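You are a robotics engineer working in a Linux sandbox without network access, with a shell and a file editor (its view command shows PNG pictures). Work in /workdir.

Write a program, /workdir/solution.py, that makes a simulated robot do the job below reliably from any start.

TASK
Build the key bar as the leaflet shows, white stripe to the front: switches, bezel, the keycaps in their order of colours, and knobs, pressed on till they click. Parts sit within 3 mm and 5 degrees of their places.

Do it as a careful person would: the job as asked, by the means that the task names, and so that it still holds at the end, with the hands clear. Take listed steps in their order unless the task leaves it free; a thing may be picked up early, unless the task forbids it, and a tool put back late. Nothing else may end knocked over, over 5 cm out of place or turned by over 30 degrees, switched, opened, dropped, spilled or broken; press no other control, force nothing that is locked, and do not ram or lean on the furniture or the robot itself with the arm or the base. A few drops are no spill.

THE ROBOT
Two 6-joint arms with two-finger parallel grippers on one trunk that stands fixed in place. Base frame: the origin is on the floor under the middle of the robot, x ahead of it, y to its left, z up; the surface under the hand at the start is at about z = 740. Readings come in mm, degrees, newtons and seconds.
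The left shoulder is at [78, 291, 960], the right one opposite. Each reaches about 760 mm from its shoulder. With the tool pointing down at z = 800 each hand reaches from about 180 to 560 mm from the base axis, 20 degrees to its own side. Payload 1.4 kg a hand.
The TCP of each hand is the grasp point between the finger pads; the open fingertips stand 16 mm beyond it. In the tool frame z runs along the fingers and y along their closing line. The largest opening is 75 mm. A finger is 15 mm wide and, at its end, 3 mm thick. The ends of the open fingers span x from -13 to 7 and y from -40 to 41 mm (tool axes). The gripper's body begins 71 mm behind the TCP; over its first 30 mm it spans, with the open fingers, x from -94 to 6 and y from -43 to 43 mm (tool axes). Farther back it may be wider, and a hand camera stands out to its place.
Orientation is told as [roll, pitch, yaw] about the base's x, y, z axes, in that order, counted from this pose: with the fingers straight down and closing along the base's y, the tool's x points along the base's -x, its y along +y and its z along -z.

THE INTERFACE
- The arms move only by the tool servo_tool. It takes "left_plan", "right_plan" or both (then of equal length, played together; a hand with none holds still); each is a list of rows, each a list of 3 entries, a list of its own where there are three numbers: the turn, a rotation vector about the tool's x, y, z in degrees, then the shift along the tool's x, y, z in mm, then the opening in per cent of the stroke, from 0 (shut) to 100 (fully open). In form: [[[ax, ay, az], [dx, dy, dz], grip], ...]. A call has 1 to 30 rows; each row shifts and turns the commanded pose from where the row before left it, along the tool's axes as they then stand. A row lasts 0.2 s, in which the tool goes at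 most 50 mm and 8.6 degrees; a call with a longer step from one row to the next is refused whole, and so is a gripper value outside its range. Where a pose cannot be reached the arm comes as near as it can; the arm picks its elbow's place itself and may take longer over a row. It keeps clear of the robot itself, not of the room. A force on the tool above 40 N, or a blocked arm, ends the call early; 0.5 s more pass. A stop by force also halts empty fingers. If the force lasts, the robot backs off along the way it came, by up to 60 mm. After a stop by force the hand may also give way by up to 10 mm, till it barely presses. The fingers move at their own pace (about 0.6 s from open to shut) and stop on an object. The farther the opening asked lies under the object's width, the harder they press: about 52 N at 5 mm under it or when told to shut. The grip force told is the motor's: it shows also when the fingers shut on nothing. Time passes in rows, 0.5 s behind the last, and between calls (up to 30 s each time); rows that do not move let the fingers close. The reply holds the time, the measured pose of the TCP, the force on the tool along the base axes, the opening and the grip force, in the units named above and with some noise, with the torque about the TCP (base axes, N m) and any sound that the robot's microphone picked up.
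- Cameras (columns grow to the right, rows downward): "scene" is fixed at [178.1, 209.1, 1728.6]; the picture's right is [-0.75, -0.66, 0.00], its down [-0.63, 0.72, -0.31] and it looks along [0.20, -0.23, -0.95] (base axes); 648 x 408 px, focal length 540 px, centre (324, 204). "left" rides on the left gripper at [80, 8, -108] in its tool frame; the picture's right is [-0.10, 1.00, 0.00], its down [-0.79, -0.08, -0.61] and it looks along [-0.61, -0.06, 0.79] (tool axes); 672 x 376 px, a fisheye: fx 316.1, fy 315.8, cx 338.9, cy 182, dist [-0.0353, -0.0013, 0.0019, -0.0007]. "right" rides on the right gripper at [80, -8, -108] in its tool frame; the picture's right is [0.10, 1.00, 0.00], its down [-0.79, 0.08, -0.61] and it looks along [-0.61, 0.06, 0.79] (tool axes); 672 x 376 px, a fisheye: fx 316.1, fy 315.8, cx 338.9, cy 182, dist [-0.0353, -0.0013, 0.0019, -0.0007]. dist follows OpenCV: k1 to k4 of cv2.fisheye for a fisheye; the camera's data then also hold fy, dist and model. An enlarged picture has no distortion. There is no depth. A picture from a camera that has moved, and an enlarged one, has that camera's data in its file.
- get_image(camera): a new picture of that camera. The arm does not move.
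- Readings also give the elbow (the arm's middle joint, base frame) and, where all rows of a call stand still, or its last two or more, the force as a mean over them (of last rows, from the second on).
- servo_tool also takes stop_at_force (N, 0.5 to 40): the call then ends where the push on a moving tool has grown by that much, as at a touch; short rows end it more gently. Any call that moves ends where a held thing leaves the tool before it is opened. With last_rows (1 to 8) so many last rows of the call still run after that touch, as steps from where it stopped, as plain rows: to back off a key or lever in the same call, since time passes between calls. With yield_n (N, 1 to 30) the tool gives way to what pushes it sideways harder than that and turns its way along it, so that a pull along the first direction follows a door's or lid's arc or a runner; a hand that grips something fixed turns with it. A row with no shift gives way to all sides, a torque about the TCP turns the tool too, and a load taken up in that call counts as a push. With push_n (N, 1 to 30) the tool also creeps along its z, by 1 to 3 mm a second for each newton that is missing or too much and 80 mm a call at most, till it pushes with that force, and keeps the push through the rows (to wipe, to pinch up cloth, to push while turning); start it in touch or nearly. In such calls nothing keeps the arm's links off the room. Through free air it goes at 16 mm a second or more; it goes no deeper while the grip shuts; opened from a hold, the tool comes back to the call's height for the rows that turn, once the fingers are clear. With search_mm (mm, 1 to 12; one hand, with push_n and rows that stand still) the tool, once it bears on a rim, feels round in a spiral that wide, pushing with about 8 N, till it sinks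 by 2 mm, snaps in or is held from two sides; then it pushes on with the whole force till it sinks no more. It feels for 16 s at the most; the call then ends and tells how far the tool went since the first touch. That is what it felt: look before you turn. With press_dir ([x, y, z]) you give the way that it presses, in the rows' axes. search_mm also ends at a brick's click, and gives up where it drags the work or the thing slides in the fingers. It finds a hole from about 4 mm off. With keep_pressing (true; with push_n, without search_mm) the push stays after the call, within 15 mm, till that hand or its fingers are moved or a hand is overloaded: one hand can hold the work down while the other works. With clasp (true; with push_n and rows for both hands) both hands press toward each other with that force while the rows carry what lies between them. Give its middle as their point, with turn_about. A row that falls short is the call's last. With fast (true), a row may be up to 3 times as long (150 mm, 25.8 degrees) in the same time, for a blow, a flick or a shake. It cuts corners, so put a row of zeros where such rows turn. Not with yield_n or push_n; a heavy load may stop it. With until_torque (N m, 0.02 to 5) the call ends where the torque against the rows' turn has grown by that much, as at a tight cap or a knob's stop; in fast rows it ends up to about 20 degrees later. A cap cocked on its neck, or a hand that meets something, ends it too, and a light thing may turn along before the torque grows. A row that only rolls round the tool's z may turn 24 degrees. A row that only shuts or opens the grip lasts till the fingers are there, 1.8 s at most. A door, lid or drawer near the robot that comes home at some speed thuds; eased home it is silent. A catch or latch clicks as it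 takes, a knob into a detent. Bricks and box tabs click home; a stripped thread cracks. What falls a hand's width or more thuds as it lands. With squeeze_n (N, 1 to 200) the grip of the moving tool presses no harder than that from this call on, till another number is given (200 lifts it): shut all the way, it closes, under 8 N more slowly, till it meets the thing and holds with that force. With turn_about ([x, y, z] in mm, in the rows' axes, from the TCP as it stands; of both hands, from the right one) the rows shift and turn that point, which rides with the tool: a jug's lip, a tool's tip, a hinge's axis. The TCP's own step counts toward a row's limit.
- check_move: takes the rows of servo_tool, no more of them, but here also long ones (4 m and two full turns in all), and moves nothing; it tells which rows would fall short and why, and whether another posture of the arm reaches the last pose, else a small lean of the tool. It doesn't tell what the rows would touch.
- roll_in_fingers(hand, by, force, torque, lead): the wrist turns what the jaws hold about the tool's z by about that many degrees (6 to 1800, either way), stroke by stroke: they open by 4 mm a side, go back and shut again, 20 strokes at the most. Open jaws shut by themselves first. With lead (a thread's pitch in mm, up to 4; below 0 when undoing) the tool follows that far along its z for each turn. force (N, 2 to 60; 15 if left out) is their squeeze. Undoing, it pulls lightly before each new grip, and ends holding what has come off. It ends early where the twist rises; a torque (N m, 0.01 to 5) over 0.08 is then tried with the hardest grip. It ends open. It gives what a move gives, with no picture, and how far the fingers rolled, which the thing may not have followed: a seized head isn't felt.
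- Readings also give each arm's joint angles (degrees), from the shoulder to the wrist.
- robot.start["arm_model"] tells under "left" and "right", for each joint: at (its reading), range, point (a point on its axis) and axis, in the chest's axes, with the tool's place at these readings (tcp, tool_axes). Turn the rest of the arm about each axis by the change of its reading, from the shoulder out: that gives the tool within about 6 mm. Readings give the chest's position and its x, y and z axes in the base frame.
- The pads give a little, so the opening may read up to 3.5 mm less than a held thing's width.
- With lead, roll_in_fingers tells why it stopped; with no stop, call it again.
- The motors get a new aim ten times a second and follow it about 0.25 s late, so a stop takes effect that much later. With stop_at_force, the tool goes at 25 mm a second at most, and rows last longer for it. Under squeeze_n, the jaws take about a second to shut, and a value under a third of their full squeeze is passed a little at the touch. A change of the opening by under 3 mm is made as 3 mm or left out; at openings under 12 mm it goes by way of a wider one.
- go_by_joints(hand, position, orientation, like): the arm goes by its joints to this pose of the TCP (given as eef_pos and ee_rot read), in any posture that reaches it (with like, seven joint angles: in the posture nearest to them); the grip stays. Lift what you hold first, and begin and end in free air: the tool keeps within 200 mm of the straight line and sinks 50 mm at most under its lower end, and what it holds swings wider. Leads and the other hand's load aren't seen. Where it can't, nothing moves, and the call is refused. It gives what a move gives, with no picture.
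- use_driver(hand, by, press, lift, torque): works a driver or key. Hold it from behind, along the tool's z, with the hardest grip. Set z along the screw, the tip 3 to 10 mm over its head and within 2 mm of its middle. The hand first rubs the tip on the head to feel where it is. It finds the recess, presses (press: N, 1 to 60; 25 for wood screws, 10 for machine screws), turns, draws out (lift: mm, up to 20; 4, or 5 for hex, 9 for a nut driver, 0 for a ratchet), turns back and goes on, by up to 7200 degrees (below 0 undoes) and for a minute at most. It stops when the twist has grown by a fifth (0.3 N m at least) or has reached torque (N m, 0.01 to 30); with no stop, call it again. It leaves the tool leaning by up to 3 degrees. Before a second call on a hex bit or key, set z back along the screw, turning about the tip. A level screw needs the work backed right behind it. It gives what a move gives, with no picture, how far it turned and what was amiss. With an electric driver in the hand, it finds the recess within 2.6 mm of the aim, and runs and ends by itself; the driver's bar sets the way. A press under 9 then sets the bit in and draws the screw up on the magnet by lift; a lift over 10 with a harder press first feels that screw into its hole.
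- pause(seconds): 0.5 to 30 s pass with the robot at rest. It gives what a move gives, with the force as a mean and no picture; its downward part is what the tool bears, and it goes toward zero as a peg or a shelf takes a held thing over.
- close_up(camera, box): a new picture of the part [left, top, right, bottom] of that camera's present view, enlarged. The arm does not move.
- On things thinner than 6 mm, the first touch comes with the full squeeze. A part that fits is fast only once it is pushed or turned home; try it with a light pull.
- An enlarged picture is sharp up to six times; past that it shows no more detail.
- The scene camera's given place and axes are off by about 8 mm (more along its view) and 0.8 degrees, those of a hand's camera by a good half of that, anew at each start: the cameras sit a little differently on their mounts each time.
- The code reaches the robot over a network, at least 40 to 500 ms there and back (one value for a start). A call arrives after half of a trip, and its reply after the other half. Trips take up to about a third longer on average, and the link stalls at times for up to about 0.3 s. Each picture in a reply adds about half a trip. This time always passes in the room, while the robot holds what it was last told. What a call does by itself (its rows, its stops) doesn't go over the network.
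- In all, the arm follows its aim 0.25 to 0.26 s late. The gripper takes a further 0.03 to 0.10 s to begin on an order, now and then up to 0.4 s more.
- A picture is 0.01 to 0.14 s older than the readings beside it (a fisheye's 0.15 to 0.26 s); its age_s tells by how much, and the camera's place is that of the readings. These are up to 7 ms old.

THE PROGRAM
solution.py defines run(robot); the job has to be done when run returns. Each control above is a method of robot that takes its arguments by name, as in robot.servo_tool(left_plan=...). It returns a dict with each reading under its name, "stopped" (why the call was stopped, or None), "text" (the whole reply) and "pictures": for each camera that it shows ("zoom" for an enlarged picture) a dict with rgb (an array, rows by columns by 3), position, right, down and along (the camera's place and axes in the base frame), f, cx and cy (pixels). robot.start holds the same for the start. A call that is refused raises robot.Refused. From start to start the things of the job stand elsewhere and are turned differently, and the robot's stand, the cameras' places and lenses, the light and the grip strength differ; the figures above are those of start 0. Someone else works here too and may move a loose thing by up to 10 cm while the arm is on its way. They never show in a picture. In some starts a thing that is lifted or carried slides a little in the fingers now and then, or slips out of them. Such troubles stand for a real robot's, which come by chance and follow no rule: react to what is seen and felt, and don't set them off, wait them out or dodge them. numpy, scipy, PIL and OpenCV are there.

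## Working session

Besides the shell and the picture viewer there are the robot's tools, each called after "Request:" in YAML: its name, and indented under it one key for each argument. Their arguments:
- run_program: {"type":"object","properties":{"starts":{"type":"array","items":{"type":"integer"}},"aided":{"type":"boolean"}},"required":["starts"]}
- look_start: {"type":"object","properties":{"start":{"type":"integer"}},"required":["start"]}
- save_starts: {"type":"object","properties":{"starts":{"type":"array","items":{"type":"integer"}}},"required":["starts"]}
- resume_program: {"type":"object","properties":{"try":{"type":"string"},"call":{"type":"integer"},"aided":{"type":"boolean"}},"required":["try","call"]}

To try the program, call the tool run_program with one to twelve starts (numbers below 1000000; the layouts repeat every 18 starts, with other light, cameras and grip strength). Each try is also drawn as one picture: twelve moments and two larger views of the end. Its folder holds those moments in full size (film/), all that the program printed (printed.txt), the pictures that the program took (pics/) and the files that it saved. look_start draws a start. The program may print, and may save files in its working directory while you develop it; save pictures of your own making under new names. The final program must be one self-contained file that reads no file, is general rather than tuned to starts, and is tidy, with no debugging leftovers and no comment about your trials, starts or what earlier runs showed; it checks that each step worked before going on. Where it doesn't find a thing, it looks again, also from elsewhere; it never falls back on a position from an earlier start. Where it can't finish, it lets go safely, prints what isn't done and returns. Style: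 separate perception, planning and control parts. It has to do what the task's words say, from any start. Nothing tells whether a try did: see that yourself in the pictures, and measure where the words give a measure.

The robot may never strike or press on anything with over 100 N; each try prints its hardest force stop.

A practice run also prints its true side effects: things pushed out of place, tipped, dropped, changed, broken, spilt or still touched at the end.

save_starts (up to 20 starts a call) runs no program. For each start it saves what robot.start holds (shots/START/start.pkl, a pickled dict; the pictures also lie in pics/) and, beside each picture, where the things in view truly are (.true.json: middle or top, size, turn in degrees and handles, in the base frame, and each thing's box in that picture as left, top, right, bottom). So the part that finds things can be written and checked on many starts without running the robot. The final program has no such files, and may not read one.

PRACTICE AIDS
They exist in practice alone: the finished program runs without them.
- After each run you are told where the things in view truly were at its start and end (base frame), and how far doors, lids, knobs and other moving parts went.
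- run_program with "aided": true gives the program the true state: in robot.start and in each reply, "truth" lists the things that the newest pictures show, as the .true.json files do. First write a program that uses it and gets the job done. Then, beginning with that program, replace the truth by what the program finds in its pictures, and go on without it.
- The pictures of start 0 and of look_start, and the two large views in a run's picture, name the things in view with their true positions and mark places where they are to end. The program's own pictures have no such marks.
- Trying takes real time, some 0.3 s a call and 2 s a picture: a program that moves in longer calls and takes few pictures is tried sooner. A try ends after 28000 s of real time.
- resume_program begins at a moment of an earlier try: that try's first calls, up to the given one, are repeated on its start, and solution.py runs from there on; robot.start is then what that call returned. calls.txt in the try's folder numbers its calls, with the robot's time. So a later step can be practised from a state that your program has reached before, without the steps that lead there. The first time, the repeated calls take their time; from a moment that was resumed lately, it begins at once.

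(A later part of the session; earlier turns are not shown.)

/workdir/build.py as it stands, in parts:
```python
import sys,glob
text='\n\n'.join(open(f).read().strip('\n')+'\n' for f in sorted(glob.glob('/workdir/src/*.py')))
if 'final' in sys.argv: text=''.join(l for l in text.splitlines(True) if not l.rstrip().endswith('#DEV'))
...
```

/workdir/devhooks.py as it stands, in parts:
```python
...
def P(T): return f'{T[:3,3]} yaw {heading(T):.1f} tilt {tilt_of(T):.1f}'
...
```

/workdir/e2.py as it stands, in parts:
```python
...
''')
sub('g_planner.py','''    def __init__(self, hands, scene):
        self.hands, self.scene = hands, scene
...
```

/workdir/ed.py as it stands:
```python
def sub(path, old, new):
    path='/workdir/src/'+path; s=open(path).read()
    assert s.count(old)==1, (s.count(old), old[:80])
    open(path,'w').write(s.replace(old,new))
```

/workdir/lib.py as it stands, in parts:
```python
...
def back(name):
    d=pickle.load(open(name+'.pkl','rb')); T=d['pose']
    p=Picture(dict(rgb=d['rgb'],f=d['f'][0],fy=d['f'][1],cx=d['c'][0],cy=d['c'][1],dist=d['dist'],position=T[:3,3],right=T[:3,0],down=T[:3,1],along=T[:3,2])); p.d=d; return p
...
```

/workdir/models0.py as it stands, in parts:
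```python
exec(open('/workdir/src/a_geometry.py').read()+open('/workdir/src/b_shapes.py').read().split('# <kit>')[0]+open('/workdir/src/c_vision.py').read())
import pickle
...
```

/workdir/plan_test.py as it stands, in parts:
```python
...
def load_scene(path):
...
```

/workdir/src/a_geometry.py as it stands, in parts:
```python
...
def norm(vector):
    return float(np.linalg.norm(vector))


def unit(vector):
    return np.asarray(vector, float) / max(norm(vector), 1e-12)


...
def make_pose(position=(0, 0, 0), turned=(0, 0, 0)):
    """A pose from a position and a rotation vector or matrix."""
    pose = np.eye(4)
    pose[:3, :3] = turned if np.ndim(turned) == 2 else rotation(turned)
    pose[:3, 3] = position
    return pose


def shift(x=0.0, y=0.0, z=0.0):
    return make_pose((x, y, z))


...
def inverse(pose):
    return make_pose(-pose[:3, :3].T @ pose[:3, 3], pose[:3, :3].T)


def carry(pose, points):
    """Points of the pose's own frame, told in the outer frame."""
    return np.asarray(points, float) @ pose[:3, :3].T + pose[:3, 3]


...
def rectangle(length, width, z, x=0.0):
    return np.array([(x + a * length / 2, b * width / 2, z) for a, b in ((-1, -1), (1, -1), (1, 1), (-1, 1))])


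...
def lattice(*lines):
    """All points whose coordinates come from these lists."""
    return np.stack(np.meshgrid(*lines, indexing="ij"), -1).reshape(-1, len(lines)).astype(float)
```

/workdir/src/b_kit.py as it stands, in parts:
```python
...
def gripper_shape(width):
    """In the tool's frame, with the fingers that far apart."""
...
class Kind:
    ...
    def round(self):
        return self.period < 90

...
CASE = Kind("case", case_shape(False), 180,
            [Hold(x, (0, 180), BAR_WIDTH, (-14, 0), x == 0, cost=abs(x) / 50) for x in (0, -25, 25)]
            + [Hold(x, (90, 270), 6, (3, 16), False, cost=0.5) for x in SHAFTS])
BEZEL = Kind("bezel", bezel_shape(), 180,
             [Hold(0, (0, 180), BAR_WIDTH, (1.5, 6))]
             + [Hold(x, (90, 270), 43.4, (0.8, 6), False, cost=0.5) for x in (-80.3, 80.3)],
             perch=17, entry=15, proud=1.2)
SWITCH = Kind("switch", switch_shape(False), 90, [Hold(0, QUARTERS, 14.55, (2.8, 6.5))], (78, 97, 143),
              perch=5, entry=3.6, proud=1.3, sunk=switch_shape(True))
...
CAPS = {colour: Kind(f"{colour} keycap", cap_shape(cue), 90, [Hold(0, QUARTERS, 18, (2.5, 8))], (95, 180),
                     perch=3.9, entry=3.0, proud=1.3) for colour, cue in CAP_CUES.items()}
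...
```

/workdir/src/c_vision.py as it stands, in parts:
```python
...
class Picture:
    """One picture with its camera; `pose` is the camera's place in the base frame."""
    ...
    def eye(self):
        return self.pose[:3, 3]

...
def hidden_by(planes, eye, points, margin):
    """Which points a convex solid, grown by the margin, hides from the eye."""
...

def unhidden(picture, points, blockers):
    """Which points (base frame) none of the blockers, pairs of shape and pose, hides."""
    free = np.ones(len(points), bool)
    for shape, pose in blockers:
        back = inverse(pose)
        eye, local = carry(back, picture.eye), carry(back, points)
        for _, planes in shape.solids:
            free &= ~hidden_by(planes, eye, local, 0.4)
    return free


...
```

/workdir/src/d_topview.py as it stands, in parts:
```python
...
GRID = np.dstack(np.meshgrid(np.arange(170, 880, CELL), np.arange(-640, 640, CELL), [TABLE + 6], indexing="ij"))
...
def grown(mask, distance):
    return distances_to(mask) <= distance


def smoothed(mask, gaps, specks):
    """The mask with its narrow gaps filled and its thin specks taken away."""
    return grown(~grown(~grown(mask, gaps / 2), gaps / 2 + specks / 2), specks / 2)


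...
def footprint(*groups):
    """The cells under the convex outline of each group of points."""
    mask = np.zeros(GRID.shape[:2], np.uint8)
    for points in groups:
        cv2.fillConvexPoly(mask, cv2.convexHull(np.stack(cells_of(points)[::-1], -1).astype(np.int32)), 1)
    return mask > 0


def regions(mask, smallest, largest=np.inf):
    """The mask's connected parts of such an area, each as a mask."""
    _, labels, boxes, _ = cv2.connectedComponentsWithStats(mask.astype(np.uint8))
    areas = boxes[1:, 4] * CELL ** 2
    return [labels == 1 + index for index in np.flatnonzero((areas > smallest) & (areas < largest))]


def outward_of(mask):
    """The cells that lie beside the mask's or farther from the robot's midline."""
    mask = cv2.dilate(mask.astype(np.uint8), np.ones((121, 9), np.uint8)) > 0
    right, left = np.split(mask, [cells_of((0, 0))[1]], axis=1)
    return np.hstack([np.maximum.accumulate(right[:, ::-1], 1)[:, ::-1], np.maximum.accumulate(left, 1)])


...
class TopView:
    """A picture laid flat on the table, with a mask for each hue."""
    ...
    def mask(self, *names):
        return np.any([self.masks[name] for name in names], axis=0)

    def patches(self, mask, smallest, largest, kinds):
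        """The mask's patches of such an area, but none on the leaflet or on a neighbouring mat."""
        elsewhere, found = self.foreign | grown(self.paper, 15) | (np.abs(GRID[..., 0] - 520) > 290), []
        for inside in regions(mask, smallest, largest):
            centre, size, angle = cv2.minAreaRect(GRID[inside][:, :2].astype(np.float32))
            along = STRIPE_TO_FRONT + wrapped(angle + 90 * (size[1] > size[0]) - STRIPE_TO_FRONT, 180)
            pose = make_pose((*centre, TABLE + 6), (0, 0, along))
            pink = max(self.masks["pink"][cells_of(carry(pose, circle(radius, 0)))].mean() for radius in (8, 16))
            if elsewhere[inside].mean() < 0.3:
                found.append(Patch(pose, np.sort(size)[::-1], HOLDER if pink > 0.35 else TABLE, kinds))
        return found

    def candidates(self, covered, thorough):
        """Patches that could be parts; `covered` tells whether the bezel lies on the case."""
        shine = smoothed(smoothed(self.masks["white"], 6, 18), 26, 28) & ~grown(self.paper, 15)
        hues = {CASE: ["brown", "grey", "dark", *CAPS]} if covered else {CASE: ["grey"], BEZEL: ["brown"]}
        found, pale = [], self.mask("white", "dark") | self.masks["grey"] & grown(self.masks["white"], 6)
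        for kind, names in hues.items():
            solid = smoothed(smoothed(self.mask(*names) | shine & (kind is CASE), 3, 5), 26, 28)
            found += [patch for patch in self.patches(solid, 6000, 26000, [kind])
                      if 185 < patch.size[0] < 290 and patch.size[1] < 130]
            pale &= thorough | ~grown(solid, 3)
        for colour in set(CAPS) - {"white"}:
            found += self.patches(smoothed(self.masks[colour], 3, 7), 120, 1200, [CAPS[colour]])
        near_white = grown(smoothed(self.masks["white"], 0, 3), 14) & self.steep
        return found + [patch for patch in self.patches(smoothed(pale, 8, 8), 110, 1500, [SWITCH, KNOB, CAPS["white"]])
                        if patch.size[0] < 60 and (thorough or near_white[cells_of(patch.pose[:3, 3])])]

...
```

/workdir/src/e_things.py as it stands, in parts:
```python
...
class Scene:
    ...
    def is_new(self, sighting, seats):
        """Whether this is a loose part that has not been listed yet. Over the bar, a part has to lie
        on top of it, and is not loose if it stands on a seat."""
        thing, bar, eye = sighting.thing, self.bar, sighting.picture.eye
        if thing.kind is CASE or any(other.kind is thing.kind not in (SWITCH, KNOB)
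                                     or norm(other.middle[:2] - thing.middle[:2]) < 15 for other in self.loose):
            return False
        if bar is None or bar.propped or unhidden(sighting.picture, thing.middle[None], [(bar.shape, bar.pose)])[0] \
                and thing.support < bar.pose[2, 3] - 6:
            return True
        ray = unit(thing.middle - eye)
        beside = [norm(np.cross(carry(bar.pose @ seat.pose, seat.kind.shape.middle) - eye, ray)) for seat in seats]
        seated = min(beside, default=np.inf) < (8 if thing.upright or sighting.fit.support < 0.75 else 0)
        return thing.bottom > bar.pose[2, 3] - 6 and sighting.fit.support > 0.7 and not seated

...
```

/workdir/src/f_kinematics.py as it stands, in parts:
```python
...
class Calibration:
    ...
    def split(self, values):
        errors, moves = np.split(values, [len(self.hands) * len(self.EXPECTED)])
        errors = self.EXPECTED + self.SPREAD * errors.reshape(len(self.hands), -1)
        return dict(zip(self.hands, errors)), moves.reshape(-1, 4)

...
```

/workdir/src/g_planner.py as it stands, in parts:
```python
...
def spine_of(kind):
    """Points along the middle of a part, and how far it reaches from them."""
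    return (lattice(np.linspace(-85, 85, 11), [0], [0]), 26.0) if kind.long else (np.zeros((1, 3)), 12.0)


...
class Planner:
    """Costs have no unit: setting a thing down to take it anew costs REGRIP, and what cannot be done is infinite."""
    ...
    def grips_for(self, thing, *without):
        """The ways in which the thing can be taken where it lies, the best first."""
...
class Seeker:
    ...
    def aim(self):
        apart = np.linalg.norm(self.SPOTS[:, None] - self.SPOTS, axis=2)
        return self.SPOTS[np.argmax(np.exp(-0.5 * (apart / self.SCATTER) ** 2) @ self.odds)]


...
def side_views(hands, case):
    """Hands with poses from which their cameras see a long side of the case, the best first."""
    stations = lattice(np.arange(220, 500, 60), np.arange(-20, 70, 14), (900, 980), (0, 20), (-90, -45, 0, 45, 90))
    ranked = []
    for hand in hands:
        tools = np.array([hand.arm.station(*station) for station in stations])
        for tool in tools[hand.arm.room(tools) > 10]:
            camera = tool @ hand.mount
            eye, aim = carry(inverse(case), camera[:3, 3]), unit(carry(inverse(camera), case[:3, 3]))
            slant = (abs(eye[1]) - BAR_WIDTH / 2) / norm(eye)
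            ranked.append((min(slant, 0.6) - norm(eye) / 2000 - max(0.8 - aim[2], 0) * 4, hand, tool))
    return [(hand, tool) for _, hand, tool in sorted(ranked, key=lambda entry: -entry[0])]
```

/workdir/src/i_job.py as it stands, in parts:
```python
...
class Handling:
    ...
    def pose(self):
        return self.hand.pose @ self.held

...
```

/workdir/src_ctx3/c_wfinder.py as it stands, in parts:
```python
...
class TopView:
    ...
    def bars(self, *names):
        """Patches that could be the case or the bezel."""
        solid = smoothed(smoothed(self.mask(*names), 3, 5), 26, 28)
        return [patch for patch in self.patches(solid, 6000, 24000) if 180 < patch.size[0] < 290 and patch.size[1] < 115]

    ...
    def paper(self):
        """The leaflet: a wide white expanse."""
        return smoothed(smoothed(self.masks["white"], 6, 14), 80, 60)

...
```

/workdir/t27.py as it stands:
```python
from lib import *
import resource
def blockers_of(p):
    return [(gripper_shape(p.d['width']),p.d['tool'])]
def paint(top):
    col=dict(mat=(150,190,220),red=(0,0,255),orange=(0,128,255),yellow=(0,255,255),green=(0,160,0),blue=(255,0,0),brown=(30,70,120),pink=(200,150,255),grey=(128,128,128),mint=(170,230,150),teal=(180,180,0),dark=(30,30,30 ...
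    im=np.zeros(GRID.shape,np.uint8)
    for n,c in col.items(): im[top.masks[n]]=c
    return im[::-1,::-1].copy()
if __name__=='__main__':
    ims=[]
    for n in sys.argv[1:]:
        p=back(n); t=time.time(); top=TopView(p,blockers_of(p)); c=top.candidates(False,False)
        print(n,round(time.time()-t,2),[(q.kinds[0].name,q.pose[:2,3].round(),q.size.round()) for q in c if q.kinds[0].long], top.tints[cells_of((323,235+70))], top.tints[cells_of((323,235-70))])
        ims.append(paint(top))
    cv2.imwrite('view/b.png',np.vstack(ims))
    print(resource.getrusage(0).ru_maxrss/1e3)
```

View /workdir/view/b.png

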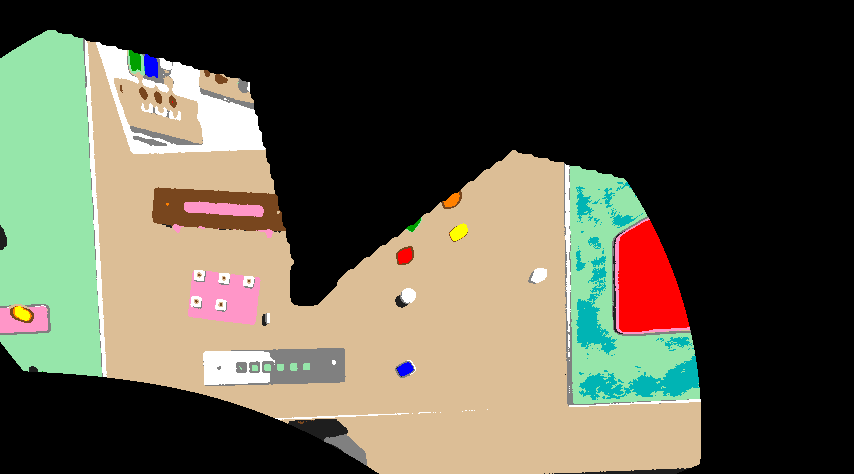

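View /workdir/view/c.png

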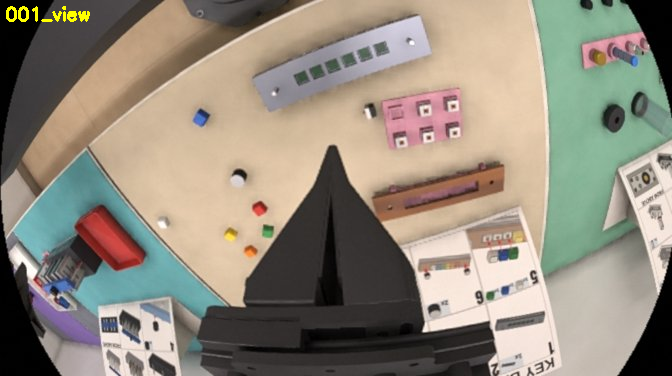

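```bash
cd /workdir && cat > t32.py <<'EOF'
from t27 import *
p=back(sys.argv[1]); top=TopView(p,blockers_of(p))
shine = smoothed(smoothed(top.masks["white"], 6, 18), 26, 28) & ~grown(top.paper, 15)
solid = smoothed(smoothed(top.mask('grey') | shine, 3, 5), 26, 28)
im=np.dstack([shine,solid,top.paper]).astype(np.uint8)*200+top.foreign[...,None].astype(np.uint8)*50
cv2.imwrite('view/b.png',im[::-1,::-1])
print([(q.pose[:2,3],q.size) for q in top.patches(solid,1000,99999,[CASE])])
EOF
python3 t32.py runs/037_start7/001_view
```

```text
[(array([326.75, 305.75]), array([52.5, 46.5])), (array([331.25, 184.25]), array([118.5,  49.5])), (array([756.8 , 363.35]), array([49.81, 42.22])), (array([786.73, 467.08]), array([44.11, 34.15]))]
```

View /workdir/view/b.png

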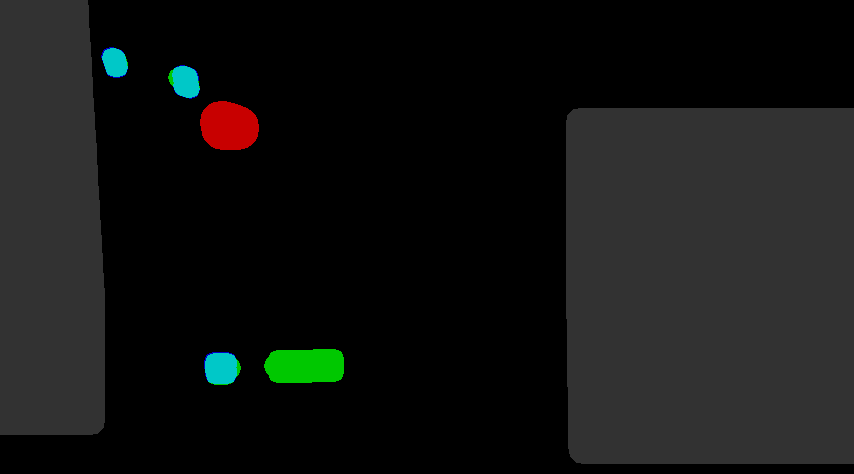

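```bash
cd /workdir && diff src_ctx6/d_topview.py src/d_topview.py
```

```text
85,86c85,86
<         self.slant = np.linalg.norm(GRID - picture.eye, axis=2) / (picture.eye[2] - TABLE)
<         self.seen = picture.contains(pixels) & (self.slant < 2.1) & ~grown(hidden, 12)
---
>         slant = np.linalg.norm(GRID - picture.eye, axis=2) / (picture.eye[2] - TABLE)
>         self.seen, self.steep = picture.contains(pixels) & (slant < 2.1) & ~grown(hidden, 12), slant < 1.55
97c97
<         paper = smoothed(smoothed(self.masks["white"], 6, 18), 80, 50)
---
>         paper = smoothed(smoothed(self.masks["white"], 6, 18), 80, 64)
116a117
>         shine = smoothed(smoothed(self.masks["white"], 6, 18), 26, 28) & ~grown(self.paper, 15)
120c121
<             solid = smoothed(smoothed(self.mask(*names), 3, 5), 26, 28)
---
>             solid = smoothed(smoothed(self.mask(*names) | shine & (kind is CASE), 3, 5), 26, 28)
123c124
<             pale &= ~grown(solid, 3)
---
>             pale &= thorough | ~grown(solid, 3)
126c127
<         near_white = grown(smoothed(self.masks["white"], 0, 3), 14) & (self.slant < 1.55)
---
>         near_white = grown(smoothed(self.masks["white"], 0, 3), 14) & self.steep
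```

```bash
cd /workdir && cat > e3.py <<'EOF'
from ed import sub
D='d_topview.py'
sub(D,'''        paper = smoothed(smoothed(self.masks["white"], 6, 18), 80, 64)
        self.paper = footprint(*(GRID[part] for part in regions(paper, 3000)))
''','''        sheets = regions(smoothed(smoothed(self.masks["white"], 6, 18), 80, 40), 3000)
        self.paper = footprint(*(GRID[sheet] for sheet in sheets if min(rectangle_round(sheet)[1]) > 64))
''')
sub(D,'''def outward_of(mask):''','''def rectangle_round(mask):
    """The centre, the sides and the angle of the smallest rectangle round the mask's cells."""
    return cv2.minAreaRect(GRID[mask][:, :2].astype(np.float32))


def outward_of(mask):''')
sub(D,'''cv2.minAreaRect(GRID[inside][:, :2].astype(np.float32))
            along''','''rectangle_round(inside)
            along''')
old=open('src/'+D).read()
a=old.index('    def candidates('); b=old.index('        for colour in set(CAPS)')
open('src/'+D,'w').write(old[:a]+'''    def bars(self, mask, kind):
        """The mask's patches that have about the size of a long part."""
        patches = self.patches(smoothed(smoothed(mask, 3, 5), 26, 28), 6000, 26000, [kind])
        return [patch for patch in patches if 185 < patch.size[0] < 290 and patch.size[1] < 130]

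    def candidates(self, covered, thorough):
        """Patches that could be parts; `covered` tells whether the bezel lies on the case, whose top may shine."""
        case = self.mask("brown", "grey", "dark", *CAPS) if covered else self.masks["grey"]
        shine = smoothed(self.masks["white"], 0, 8) & ~grown(self.paper, 15)
        found = self.bars(case, CASE) or self.bars(case | shine, CASE)
        found += [] if covered else self.bars(self.masks["brown"], BEZEL)
        pale = self.mask("white", "dark") | self.masks["grey"] & grown(self.masks["white"], 6)
        pale &= thorough | ~footprint(*(carry(patch.pose, rectangle(*patch.size + 6, 0)) for patch in found))
'''+old[b:])
EOF
python3 e3.py; cat > t33.py <<'EOF'
from t27 import *
for run in sys.argv[1:]:
    out=[]
    for f in sorted(glob.glob(f'runs/{run}/*_view.pkl'))[:12]:
        p=back(f[:-4]); top=TopView(p,blockers_of(p)); c=top.candidates(False,False)
        out.append(''.join('C' if q.kinds[0] is CASE else 'B' for q in c if q.kinds[0].long)+str(sum(q.kinds[0] is SWITCH for q in c))+'/'+str(int(top.paper.sum()*2.25/1000)))
    print(run,' '.join(out),flush=True)
EOF
(python3 t33.py 037_start7 037_start9 037_start12 037_start13 037_start14 037_start15 & python3 t33.py 037_start16 037_start17 037_start21 037_start23 037_start24 037_start28; wait)
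```

```text
037_start16 CB1/0 B7/0 2/5 CB6/14 CB3/31 C3/35 C4/7 7/0 C0/7 CB3/7 CB0/17 CB6/13
037_start7 CB6/6 CB7/20 1/57 B2/103 0/114 4/64 C1/46 CB3/34 C2/26 CB3/56 2/111 3/42
037_start17 9/0 B10/8 C1/46 CB3/80 5/96 C8/62 C2/34 B8/9 3/14 CB5/35 CB1/84 C3/44
037_start9 5/0 1/0 B5/0 6/0 B6/0 B6/21 7/3 8/0 B6/11 C9/12 CB7/28 B8/20
037_start21 5/0 8/0 C0/22 B4/20 CB0/25 CB6/33 B1/16 B7/0 C2/22 B5/22 B3/76 C2/48
037_start12 C1/0 3/0 B7/0 C4/0 CB0/29 CB4/19 C2/5 7/0 C2/29 C6/36 CB2/40 CB4/31
037_start13 3/0 7/0 B0/41 CB1/22 B4/56 CB5/54 C0/29 C2/6 4/31 C3/55 CB1/102 B2/56
037_start23 3/0 6/0 1/39 CB5/45 CB1/61 CB3/46 C2/11 4/6 3/18 CB4/23 CB2/57 C3/25
037_start14 C8/7 CB8/12 C2/54 CB3/71 1/99 C1/87 CB6/40 CB8/18 C5/28 CB7/31 B1/115 2/61
037_start24 3/7 7/0 CB1/26 B7/29 CB0/45 CB6/33 1/11 3/0 C3/16 6/11 CB4/43 CB3/34
037_start15 C7/0 B10/0 0/96 C2/109 C4/0 C6/95 B3/49 B3/41 C2/68 CB2/70 B1/108 C3/97
037_start28 B7/0 CB6/0 2/32 B7/18 B1/27 C2/35 C1/12 C1/0 3/30 C2/46 2/67 2/54
```

```bash
cd /workdir && cat > t34.py <<'EOF'
exec(open('plan_test.py').read().split("if __name__")[0])
hands,sc=load_scene('runs/037_start9/270_scene.pkl'); pl=Planner(hands,sc,[])
b=[t for t in sc.loose if t.kind is BEZEL][0]
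for dx in (0,8,16,22):
    b.pose=shift(dx and 8)@b.pose
    g=pl.grips_for(b); print(P(b.pose),[(q.hand.side,q.hold.x,q.tilt,round(q.cost,1)) for q in g[:4]])
t=time.time(); v=side_views(hands,sc.bar.pose); print(time.time()-t,len(v))
for pose in (sc.bar.pose, make_pose((683,-264,760),(0,0,92)), make_pose((683,-264,760),(0,0,0)), make_pose((323,235,760),(0,0,0)), make_pose((500,0,760),(0,0,0))):
    v=side_views(hands,pose)
    for h,T in v[1:50:12]:
        c=T@h.mount; eye=carry(inverse(pose),c[:3,3]); print(h.side,T[:3,3].round(),'eye',eye.round(),round((abs(eye[1])-24)/norm(eye),2),unit(carry(inverse(c),pose[:3,3])), 'hidden', 1-unhidden(Picture(dict(rgb=np.zeros((4,4,3)),f=1,cx=0,cy=0,position=c[:3,3],right=c[:3,0],down=c[:3,1],along=c[:3,2])),carry(pose,lattice(np.arange(-90,91,10),[0],[0])),[(gripper_shape(0),T)]).mean().round(2))
    print()
EOF
python3 t34.py
```

```text
[728.67  10.88 752.6 ] yaw -96.2 tilt 0.0 [('left', -80.3, 57, np.float64(5.3))]
[736.67  10.88 752.6 ] yaw -96.2 tilt 0.0 []
[744.67  10.88 752.6 ] yaw -96.2 tilt 0.0 []
[752.67  10.88 752.6 ] yaw -96.2 tilt 0.0 []
0.12511062622070312 1085
right [278. -39. 900.] eye [ -40. -239.  214.] 0.66 [-0.24 -0.19  0.95] hidden 0.0
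left [235. -59. 900.] eye [  -9. -245.  247.] 0.64 [-0.28  0.08  0.96] hidden 0.26
left [ 262. -113.  900.] eye [  45. -218.  247.] 0.58 [-0.11  0.07  0.99] hidden 0.53
right [ 201. -131.  900.] eye [  50. -283.  248.] 0.68 [-0.02  0.2   0.98] hidden 0.89
left [ 262. -113.  900.] eye [ -86. -187.  214.] 0.55 [ 0.46 -0.35  0.82] hidden 0.0

right [ 515. -236.  900.] eye [ 99. 258. 214.] 0.67 [ 0.2  -0.1   0.98] hidden 0.20999999999999996
right [ 458. -342.  900.] eye [-124.  287.  248.] 0.66 [-0.26  0.2   0.94] hidden 0.47
right [ 397. -253.  900.] eye [-70. 350. 214.] 0.78 [-0.59 -0.13  0.8 ] hidden 0.0
right [ 456. -244.  980.] eye [ 92. 318. 294.] 0.66 [ 0.25 -0.18  0.95] hidden 0.0
right [ 375. -173.  900.] eye [175. 339. 248.] 0.69 [0.51 0.19 0.84] hidden 0.16000000000000003

right [ 492. -457.  900.] eye [-211. -271.  248.] 0.58 [-0.32  0.23  0.92] hidden 0.6799999999999999
right [432. -30. 900.] eye [-304.  295.  248.] 0.55 [0.07 0.37 0.93] hidden 1.0
left [487. 128. 980.] eye [-233.  497.  294.] 0.76 [0.1  0.07 0.99] hidden 0.6799999999999999
left [431. 150. 980.] eye [-288.  519.  294.] 0.75 [0.16 0.09 0.98] hidden 0.47
left [375. 173. 980.] eye [-408.  485.  294.] 0.66 [-0.36  0.1   0.93] hidden 0.0

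left [398. 336. 900.] eye [ 71. 212. 214.] 0.61 [-0.26 -0.21  0.94] hidden 0.0
right [356.  52. 900.] eye [ -34. -273.  214.] 0.71 [ 0.39 -0.14  0.91] hidden 0.0
right [317.   7. 900.] eye [  84. -295.  214.] 0.72 [-0.5  -0.16  0.85] hidden 0.0
right [317.   7. 900.] eye [   8. -307.  248.] 0.72 [-0.12  0.22  0.97] hidden 0.79
right [356.  52. 980.] eye [  50. -293.  294.] 0.64 [ 0.02 -0.21  0.98] hidden 0.0

right [ 486. -128.  900.] eye [  35. -229.  214.] 0.65 [-0.21 -0.21  0.96] hidden 0.0
right [ 375. -173.  900.] eye [ -88. -244.  248.] 0.61 [-0.53 -0.04  0.85] hidden 0.0
right [ 375. -173.  900.] eye [-149. -249.  248.] 0.59 [-0.18  0.19  0.97] hidden 0.6799999999999999
left [456. 244. 900.] eye [-21. 353. 214.] 0.8 [ 0.23 -0.01  0.97] hidden 0.20999999999999996
right [ 397. -253.  900.] eye [-145. -321.  248.] 0.69 [0.1  0.29 0.95] hidden 0.84
```

```bash
cd /workdir && grep -n "unhidden(" src/*.py && cat > e4.py <<'EOF'
from ed import sub
import re,glob
sub('c_vision.py','''def unhidden(picture, points, blockers):
    """Which points (base frame) none of the blockers, pairs of shape and pose, hides."""''','''def unhidden(eye, points, blockers):
    """Which points (base frame) none of the blockers, pairs of shape and pose, hides from the eye."""''')
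sub('c_vision.py','''        eye, local = carry(back, picture.eye), carry(back, points)
        for _, planes in shape.solids:
            free &= ~hidden_by(planes, eye, local, 0.4)
''','''        for _, planes in shape.solids:
            free &= ~hidden_by(planes, carry(back, eye), carry(back, points), 0.4)
''')
for f in glob.glob('src/*.py'):
    s=open(f).read(); t=s.replace('unhidden(picture,','unhidden(picture.eye,').replace('unhidden(sighting.picture,','unhidden(eye,'); open(f,'w').write(t)
sub('g_planner.py','''    ranked = []
    for hand in hands:
''','''    gripper, spine, ranked = gripper_shape(0), carry(case, spine_of(CASE)[0]), []
    for hand in hands:
''')
sub('g_planner.py','''            ranked.append((min(slant, 0.6) - norm(eye) / 2000 - max(0.8 - aim[2], 0) * 4, hand, tool))
''','''            shown = unhidden(camera[:3, 3], spine, [(gripper, tool)]).mean()
            ranked.append((min(slant, 0.6) + shown - norm(eye) / 2000 - max(0.8 - aim[2], 0) * 4, hand, tool))
''')
EOF
python3 e4.py; sed -i "s/unhidden(Picture(dict(rgb=np.zeros((4,4,3)),f=1,cx=0,cy=0,position=c\[:3,3\],right=c\[:3,0\],down=c\[:3,1\],along=c\[:3,2\])),/unhidden(c[:3,3],/" t34.py; python3 t34.py | tail -32; python3 build.py
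```

```text
src/c_vision.py:72:def unhidden(picture, points, blockers):
src/c_vision.py:112:    keep = picture.contains(picture.project(placed)) & unhidden(picture, placed, blockers)
src/d_topview.py:88:        free = unhidden(picture, coarse.reshape(-1, 3), blockers).reshape(coarse.shape[:2])
src/e_things.py:121:    shown = (picture.contains(pixels) & unhidden(picture, points, blockers)).reshape(2, -1).all(0)
src/e_things.py:309:        if bar is None or bar.propped or unhidden(sighting.picture, thing.middle[None], [(bar.shape, bar.pose)])[0] \
[752.67  10.88 752.6 ] yaw -96.2 tilt 0.0 []
0.3321981430053711 1085
right [278. -39. 900.] eye [ -40. -239.  214.] 0.66 [-0.24 -0.19  0.95] hidden 0.0
right [ 201. -131.  900.] eye [ -30. -296.  214.] 0.74 [ 0.4  -0.1   0.91] hidden 0.0
left [ 262. -113.  900.] eye [ -86. -187.  214.] 0.55 [ 0.46 -0.35  0.82] hidden 0.0
right [209.   6. 980.] eye [ -58. -301.  294.] 0.65 [-0.4  -0.28  0.87] hidden 0.0
left [183.  48. 980.] eye [-116. -299.  327.] 0.6 [-0.47 -0.03  0.88] hidden 0.0

right [ 456. -244.  900.] eye [-64. 291. 214.] 0.73 [-0.54 -0.2   0.82] hidden 0.0
right [ 486. -128.  980.] eye [ 98. 294. 294.] 0.63 [-0.48 -0.32  0.82] hidden 0.0
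right [ 458. -342.  980.] eye [-143.  313.  294.] 0.64 [-0.21 -0.17  0.96] hidden 0.0
right [ 398. -335.  980.] eye [ 23. 360. 294.] 0.72 [ 0.56 -0.22  0.8 ] hidden 0.0
right [ 375. -173.  980.] eye [ 57. 407. 294.] 0.76 [-0.42 -0.14  0.89] hidden 0.0

right [ 436. -437.  900.] eye [-279. -280.  214.] 0.57 [-0.42 -0.01  0.91] hidden 0.0
left [516. 236. 900.] eye [-145.  609.  214.] 0.88 [0.41 0.17 0.89] hidden 0.0
left [238. 171. 900.] eye [-455.  545.  214.] 0.7 [0.55 0.15 0.82] hidden 0.0
left [432.  30. 900.] eye [-361.  284.  214.] 0.51 [-0.62  0.02  0.79] hidden 0.0
left [337. 261. 900.] eye [-454.  548.  214.] 0.71 [-0.59  0.18  0.79] hidden 0.0

left [398. 336. 900.] eye [ 71. 212. 214.] 0.61 [-0.26 -0.21  0.94] hidden 0.0
right [235.  60. 900.] eye [ -55. -248.  248.] 0.63 [-0.43  0.02  0.9 ] hidden 0.0
right [317.   7. 900.] eye [ -72. -319.  214.] 0.75 [ 0.33 -0.04  0.94] hidden 0.0
left [398. 336. 900.] eye [ -6. 176. 214.] 0.55 [-0.46 -0.39  0.79] hidden 0.0
right [183. -48. 900.] eye [-244. -327.  214.] 0.66 [0.45 0.03 0.89] hidden 0.0

right [ 486. -128.  900.] eye [  35. -229.  214.] 0.65 [-0.21 -0.21  0.96] hidden 0.0
right [ 456. -244.  900.] eye [-122. -263.  248.] 0.63 [ 0.6  -0.03  0.8 ] hidden 0.0
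left [516. 236. 980.] eye [-45. 329. 294.] 0.69 [-0.33 -0.18  0.93] hidden 0.0
left [287. 136. 900.] eye [-223.  246.  214.] 0.56 [ 0.51 -0.12  0.85] hidden 0.0
left [337. 261. 900.] eye [-271.  284.  214.] 0.58 [-0.49  0.    0.87] hidden 0.0

2377 lines
```

Request:
run_program:
  starts: [7,9,12,13,15,36]

```text
start 7: the program ran to its end; ended at 791 s after 601 calls; force stops 0; side effects: none; picture: runs/038_start7/film.png
truly, at the start (base frame, mm): key bar case middle [323.0, 235.0, 758.0], turned -91.0 degrees; wooden bezel middle [555.0, 299.0, 756.0], turned -96.0 degrees; key switch middle [423.0, 344.0, 755.0], turned -100.0 degrees; key switch middle [417.0, 308.0, 755.0], turned -100.0 degrees; key switch middle [396.0, 242.0, 748.0], turned -3.0 degrees; key switch middle [460.0, 338.0, 755.0], turned -100.0 degrees; key switch middle [454.0, 302.0, 755.0], turned -100.0 degrees; key switch middle [448.0, 267.0, 755.0], turned -100.0 degrees; red keycap middle [481.0, 34.0, 746.0], turned -82.0 degrees; orange keycap middle [561.0, -36.0, 746.0], turned -82.0 degrees; yellow keycap middle [512.0, -46.0, 746.0], turned -65.0 degrees; green keycap middle [529.0, 20.0, 746.0], turned -125.0 degrees; blue keycap middle [314.0, 38.0, 746.0], turned 27.0 degrees; white keycap middle [442.0, -157.0, 746.0], turned -108.0 degrees; black volume knob middle [418.0, 37.0, 748.0], turned -74.0 degrees; black volume knob middle [640.0, -91.0, 748.0], turned -103.0 degrees
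truly, at the end (base frame, mm): key bar case middle [323.0, 235.0, 758.0], turned -91.0 degrees; wooden bezel middle [323.0, 234.0, 763.0], turned -91.0 degrees; key switch middle [323.0, 263.0, 763.0], turned -1.0 degrees; key switch middle [324.0, 282.0, 763.0], turned -1.0 degrees; key switch middle [322.0, 187.0, 763.0], turned 179.0 degrees; key switch middle [323.0, 225.0, 763.0], turned 179.0 degrees; key switch middle [323.0, 244.0, 763.0], turned -91.0 degrees; key switch middle [322.0, 206.0, 763.0], turned -91.0 degrees; red keycap middle [324.0, 282.0, 773.0], turned -1.0 degrees; orange keycap middle [323.0, 263.0, 773.0], turned -1.0 degrees; yellow keycap middle [323.0, 244.0, 773.0], turned 0.0 degrees; green keycap middle [323.0, 225.0, 773.0], turned 89.0 degrees; blue keycap middle [322.0, 206.0, 773.0], turned -91.0 degrees; white keycap middle [322.0, 187.0, 773.0], turned 0.0 degrees; black volume knob middle [324.0, 315.0, 775.0], turned -43.0 degrees; black volume knob middle [321.0, 155.0, 775.0], turned 54.0 degrees
Setback: the red keycap is not where it was.
The key bar is built.

start 9: the program ran to its end; ended at 2671 s after 1451 calls; force stops 0; side effects: none; picture: runs/038_start9/film.png
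truly, at the start (base frame, mm): key bar case middle [688.0, -256.0, 758.0], turned 92.0 degrees; wooden bezel middle [737.0, 25.0, 756.0], turned -96.0 degrees; key switch middle [496.0, 60.0, 755.0], turned -82.0 degrees; key switch middle [501.0, 24.0, 755.0], turned -82.0 degrees; key switch middle [473.0, -6.0, 748.0], turned 79.0 degrees; key switch middle [533.0, 65.0, 755.0], turned -82.0 degrees; key switch middle [538.0, 30.0, 755.0], turned -82.0 degrees; key switch middle [543.0, -6.0, 755.0], turned -82.0 degrees; red keycap middle [379.0, -248.0, 746.0], turned -87.0 degrees; orange keycap middle [445.0, -280.0, 746.0], turned -118.0 degrees; yellow keycap middle [482.0, -112.0, 746.0], turned -80.0 degrees; green keycap middle [519.0, -204.0, 746.0], turned 99.0 degrees; blue keycap middle [415.0, -88.0, 746.0], turned -75.0 degrees; white keycap middle [453.0, -217.0, 746.0], turned -67.0 degrees; black volume knob middle [582.0, -230.0, 748.0], turned -125.0 degrees; black volume knob middle [582.0, -294.0, 748.0], turned -63.0 degrees
truly, at the end (base frame, mm): key bar case middle [403.0, -85.0, 758.0], turned -91.0 degrees; wooden bezel middle [403.0, -85.0, 763.0], turned -91.0 degrees; key switch middle [403.0, -37.0, 763.0], turned 179.0 degrees; key switch middle [403.0, -56.0, 763.0], turned -92.0 degrees; key switch middle [403.0, -75.0, 763.0], turned -180.0 degrees; key switch middle [402.0, -94.0, 763.0], turned -91.0 degrees; key switch middle [402.0, -114.0, 763.0], turned 89.0 degrees; red keycap middle [403.0, -37.0, 773.0], turned 89.0 degrees; orange keycap middle [403.0, -56.0, 773.0], turned -1.0 degrees; yellow keycap middle [403.0, -75.0, 773.0], turned -91.0 degrees; green keycap middle [402.0, -94.0, 773.0], turned -90.0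 degrees; blue keycap middle [402.0, -114.0, 773.0], turned 0.0 degrees; white keycap middle [402.0, -133.0, 773.0], turned -2.0 degrees; black volume knob middle [495.0, -175.0, 748.0], turned 65.0 degrees; black volume knob middle [404.0, -5.0, 775.0], turned 128.0 degrees; black thumb nut middle [436.0, 395.0, 747.0], turned -90.0 degrees
Setback: the case cannot be taken as planned.
Setback: no way was found to move the bezel.
Setback: the bezel is not where it was.
Setback: no way was found to move the bezel.
Setback: the knob did not go on.
Setback: the knob is not where it was.
Setback: the knob did not go on.
Setback: the knob did not go on.
Setback: the knob did not go on.
Not done: knob

start 12: the program ran to its end; ended at 626 s after 426 calls; force stops 0; side effects: none; picture: runs/038_start12/film.png
truly, at the start (base frame, mm): key bar case middle [499.0, -40.0, 758.0], turned 49.0 degrees; wooden bezel middle [675.0, 41.0, 756.0], turned -95.0 degrees; key switch middle [450.0, 158.0, 755.0], turned -74.0 degrees; key switch middle [459.0, 123.0, 755.0], turned -74.0 degrees; key switch middle [469.0, 89.0, 755.0], turned -74.0 degrees; key switch middle [486.0, 168.0, 755.0], turned -74.0 degrees; key switch middle [496.0, 134.0, 755.0], turned -74.0 degrees; key switch middle [506.0, 99.0, 755.0], turned -74.0 degrees; red keycap middle [464.0, -170.0, 746.0], turned 127.0 degrees; orange keycap middle [630.0, -210.0, 746.0], turned 120.0 degrees; yellow keycap middle [627.0, -261.0, 746.0], turned -102.0 degrees; green keycap middle [616.0, -319.0, 746.0], turned -92.0 degrees; blue keycap middle [537.0, -280.0, 746.0], turned -108.0 degrees; white keycap middle [496.0, -292.0, 746.0], turned -52.0 degrees; black volume knob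 middle [586.0, -257.0, 748.0], turned -84.0 degrees; black volume knob middle [507.0, -180.0, 748.0], turned -88.0 degrees
truly, at the end (base frame, mm): key bar case middle [394.0, 3.0, 758.0], turned -90.0 degrees; wooden bezel middle [562.0, 142.0, 743.0], turned -91.0 degrees; key switch middle [394.0, 50.0, 763.0], turned -90.0 degrees; key switch middle [394.0, 31.0, 763.0], turned -90.0 degrees; key switch middle [394.0, -7.0, 763.0], turned -90.0 degrees; key switch middle [394.0, 12.0, 763.0], turned -90.0 degrees; key switch middle [394.0, -26.0, 763.0], turned -90.0 degrees; key switch middle [394.0, -45.0, 763.0], turned -90.0 degrees; red keycap middle [464.0, -170.0, 746.0], turned 127.0 degrees; orange keycap middle [630.0, -210.0, 746.0], turned 120.0 degrees; yellow keycap middle [627.0, -261.0, 746.0], turned -102.0 degrees; green keycap middle [616.0, -319.0, 746.0], turned -92.0 degrees; blue keycap middle [537.0, -280.0, 746.0], turned -108.0 degrees; white keycap middle [496.0, -292.0, 746.0], turned -52.0 degrees; black volume knob middle [586.0, -257.0, 748.0], turned -84.0 degrees; black volume knob middle [507.0, -180.0, 748.0], turned -88.0 degrees
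Setback: the bezel cannot be taken as planned.
Setback: the bezel cannot be taken as planned.
Setback: the bezel cannot be taken as planned.
Setback: the fingers did not come round the bezel.
Setback: the bezel cannot be taken as planned.
Not done: bezel, red keycap, orange keycap, yellow keycap, green keycap, blue keycap, white keycap, knob, knob

start 13: the program ran to its end; ended at 922 s after 574 calls; force stops 0; side effects: none; picture: runs/038_start13/film.png
truly, at the start (base frame, mm): key bar case middle [451.0, 96.0, 758.0], turned -96.0 degrees; wooden bezel middle [610.0, 143.0, 756.0], turned -68.0 degrees; key switch middle [393.0, 313.0, 755.0], turned -81.0 degrees; key switch middle [398.0, 278.0, 755.0], turned -81.0 degrees; key switch middle [414.0, 211.0, 748.0], turned -92.0 degrees; key switch middle [430.0, 319.0, 755.0], turned -81.0 degrees; key switch middle [436.0, 284.0, 755.0], turned -81.0 degrees; key switch middle [442.0, 248.0, 755.0], turned -81.0 degrees; red keycap middle [523.0, -81.0, 746.0], turned -116.0 degrees; orange keycap middle [562.0, -158.0, 746.0], turned 120.0 degrees; yellow keycap middle [459.0, -60.0, 746.0], turned -80.0 degrees; green keycap middle [464.0, -132.0, 746.0], turned -87.0 degrees; blue keycap middle [349.0, -4.0, 746.0], turned -84.0 degrees; white keycap middle [518.0, -183.0, 746.0], turned -88.0 degrees; black volume knob middle [569.0, -66.0, 748.0], turned -118.0 degrees; black volume knob middle [656.0, -74.0, 748.0], turned -82.0 degrees
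truly, at the end (base frame, mm): key bar case middle [358.0, 9.0, 758.0], turned -90.0 degrees; wooden bezel middle [358.0, 9.0, 763.0], turned -90.0 degrees; key switch middle [358.0, -1.0, 763.0], turned -180.0 degrees; key switch middle [357.0, 57.0, 763.0], turned -90.0 degrees; key switch middle [358.0, -39.0, 763.0], turned -179.0 degrees; key switch middle [358.0, -20.0, 763.0], turned -90.0 degrees; key switch middle [358.0, 38.0, 763.0], turned -90.0 degrees; key switch middle [358.0, 19.0, 763.0], turned -90.0 degrees; red keycap middle [357.0, 57.0, 773.0], turned 1.0 degrees; orange keycap middle [358.0, 38.0, 773.0], turned 91.0 degrees; yellow keycap middle [358.0, 19.0, 773.0], turned -89.0 degrees; green keycap middle [358.0, -1.0, 773.0], turned 0.0 degrees; blue keycap middle [358.0, -20.0, 773.0], turned 91.0 degrees; white keycap middle [358.0, -39.0, 773.0], turned -90.0 degrees; black volume knob middle [357.0, 89.0, 775.0], turned -160.0 degrees; black volume knob middle [358.0, -71.0, 775.0], turned -17.0 degrees
Setback: the switch cannot be taken as planned.
Setback: the knob cannot be taken as planned.
The key bar is built.

start 15: the program ran to its end; ended at 641 s after 475 calls; force stops 0; side effects: none; picture: runs/038_start15/film.png
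truly, at the start (base frame, mm): key bar case middle [525.0, -119.0, 758.0], turned -90.0 degrees; wooden bezel middle [523.0, 247.0, 756.0], turned -78.0 degrees; key switch middle [375.0, 319.0, 755.0], turned -102.0 degrees; key switch middle [368.0, 284.0, 755.0], turned -102.0 degrees; key switch middle [360.0, 249.0, 755.0], turned -102.0 degrees; key switch middle [412.0, 311.0, 755.0], turned -102.0 degrees; key switch middle [405.0, 276.0, 755.0], turned -102.0 degrees; key switch middle [397.0, 241.0, 755.0], turned -102.0 degrees; red keycap middle [274.0, -110.0, 746.0], turned -72.0 degrees; orange keycap middle [331.0, -177.0, 746.0], turned -81.0 degrees; yellow keycap middle [274.0, -27.0, 746.0], turned -95.0 degrees; green keycap middle [365.0, -43.0, 746.0], turned -63.0 degrees; blue keycap middle [382.0, -163.0, 746.0], turned -89.0 degrees; white keycap middle [441.0, -266.0, 746.0], turned -93.0 degrees; black volume knob middle [448.0, -73.0, 748.0], turned -69.0 degrees; black volume knob middle [450.0, -162.0, 748.0], turned 144.0 degrees
truly, at the end (base frame, mm): key bar case middle [342.0, -8.0, 758.0], turned -91.0 degrees; wooden bezel middle [342.0, -7.0, 763.0], turned -91.0 degrees; key switch middle [342.0, 40.0, 763.0], turned 179.0 degrees; key switch middle [342.0, -17.0, 763.0], turned 179.0 degrees; key switch middle [342.0, 21.0, 763.0], turned 179.0 degrees; key switch middle [342.0, 2.0, 763.0], turned 179.0 degrees; key switch middle [341.0, -55.0, 763.0], turned -91.0 degrees; key switch middle [342.0, -36.0, 763.0], turned -90.0 degrees; red keycap middle [342.0, 40.0, 773.0], turned 180.0 degrees; orange keycap middle [342.0, 21.0, 773.0], turned 0.0 degrees; yellow keycap middle [342.0, 2.0, 773.0], turned -90.0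 degrees; green keycap middle [342.0, -17.0, 773.0], turned 89.0 degrees; blue keycap middle [342.0, -36.0, 773.0], turned 0.0 degrees; white keycap middle [341.0, -55.0, 773.0], turned 90.0 degrees; black volume knob middle [341.0, -88.0, 775.0], turned 81.0 degrees; black volume knob middle [343.0, 72.0, 775.0], turned -52.0 degrees
The key bar is built.

start 36: the program ran to its end; ended at 1266 s after 790 calls; force stops 1, the hardest at 50 N; side effects: none; picture: runs/038_start36/film.png
truly, at the start (base frame, mm): key bar case middle [389.0, 25.0, 758.0], turned -47.0 degrees; wooden bezel middle [574.0, 166.0, 756.0], turned -97.0 degrees; key switch middle [377.0, 280.0, 755.0], turned -116.0 degrees; key switch middle [361.0, 248.0, 755.0], turned -116.0 degrees; key switch middle [346.0, 216.0, 755.0], turned -116.0 degrees; key switch middle [411.0, 264.0, 755.0], turned -116.0 degrees; key switch middle [395.0, 232.0, 755.0], turned -116.0 degrees; key switch middle [380.0, 199.0, 755.0], turned -116.0 degrees; red keycap middle [464.0, -169.0, 746.0], turned -122.0 degrees; orange keycap middle [317.0, -228.0, 746.0], turned 87.0 degrees; yellow keycap middle [536.0, -155.0, 746.0], turned -117.0 degrees; green keycap middle [425.0, -92.0, 746.0], turned -96.0 degrees; blue keycap middle [330.0, -147.0, 746.0], turned -76.0 degrees; white keycap middle [381.0, -238.0, 746.0], turned -57.0 degrees; black volume knob middle [597.0, -71.0, 748.0], turned -78.0 degrees; black volume knob middle [581.0, -190.0, 748.0], turned -119.0 degrees
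truly, at the end (base frame, mm): key bar case middle [308.0, 4.0, 758.0], turned -89.0 degrees; wooden bezel middle [308.0, 4.0, 763.0], turned -89.0 degrees; key switch middle [308.0, 13.0, 763.0], turned -179.0 degrees; key switch middle [307.0, 52.0, 763.0], turned 90.0 degrees; key switch middle [308.0, 33.0, 763.0], turned -89.0 degrees; key switch middle [309.0, -44.0, 763.0], turned -180.0 degrees; key switch middle [308.0, -6.0, 763.0], turned -179.0 degrees; key switch middle [308.0, -25.0, 763.0], turned -180.0 degrees; red keycap middle [302.0, 54.0, 776.0], turned -96.0 degrees; orange keycap middle [317.0, -228.0, 746.0], turned 87.0 degrees; yellow keycap middle [536.0, -155.0, 746.0], turned -117.0 degrees; green keycap middle [425.0, -92.0, 746.0], turned -96.0 degrees; blue keycap middle [330.0, -147.0, 746.0], turned -76.0 degrees; white keycap middle [381.0, -238.0, 746.0], turned -57.0 degrees; black volume knob middle [597.0, -71.0, 748.0], turned -78.0 degrees; black volume knob middle [581.0, -190.0, 748.0], turned -119.0 degrees
Setback: the red keycap did not go on.
Setback: the next red keycap was not found.
Setback: the case's stripe was not seen.
Setback: the next red keycap was not found.
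Setback: the red keycap did not go on.
Not done: red keycap, orange keycap, yellow keycap, green keycap, blue keycap, white keycap, knob, knob
```

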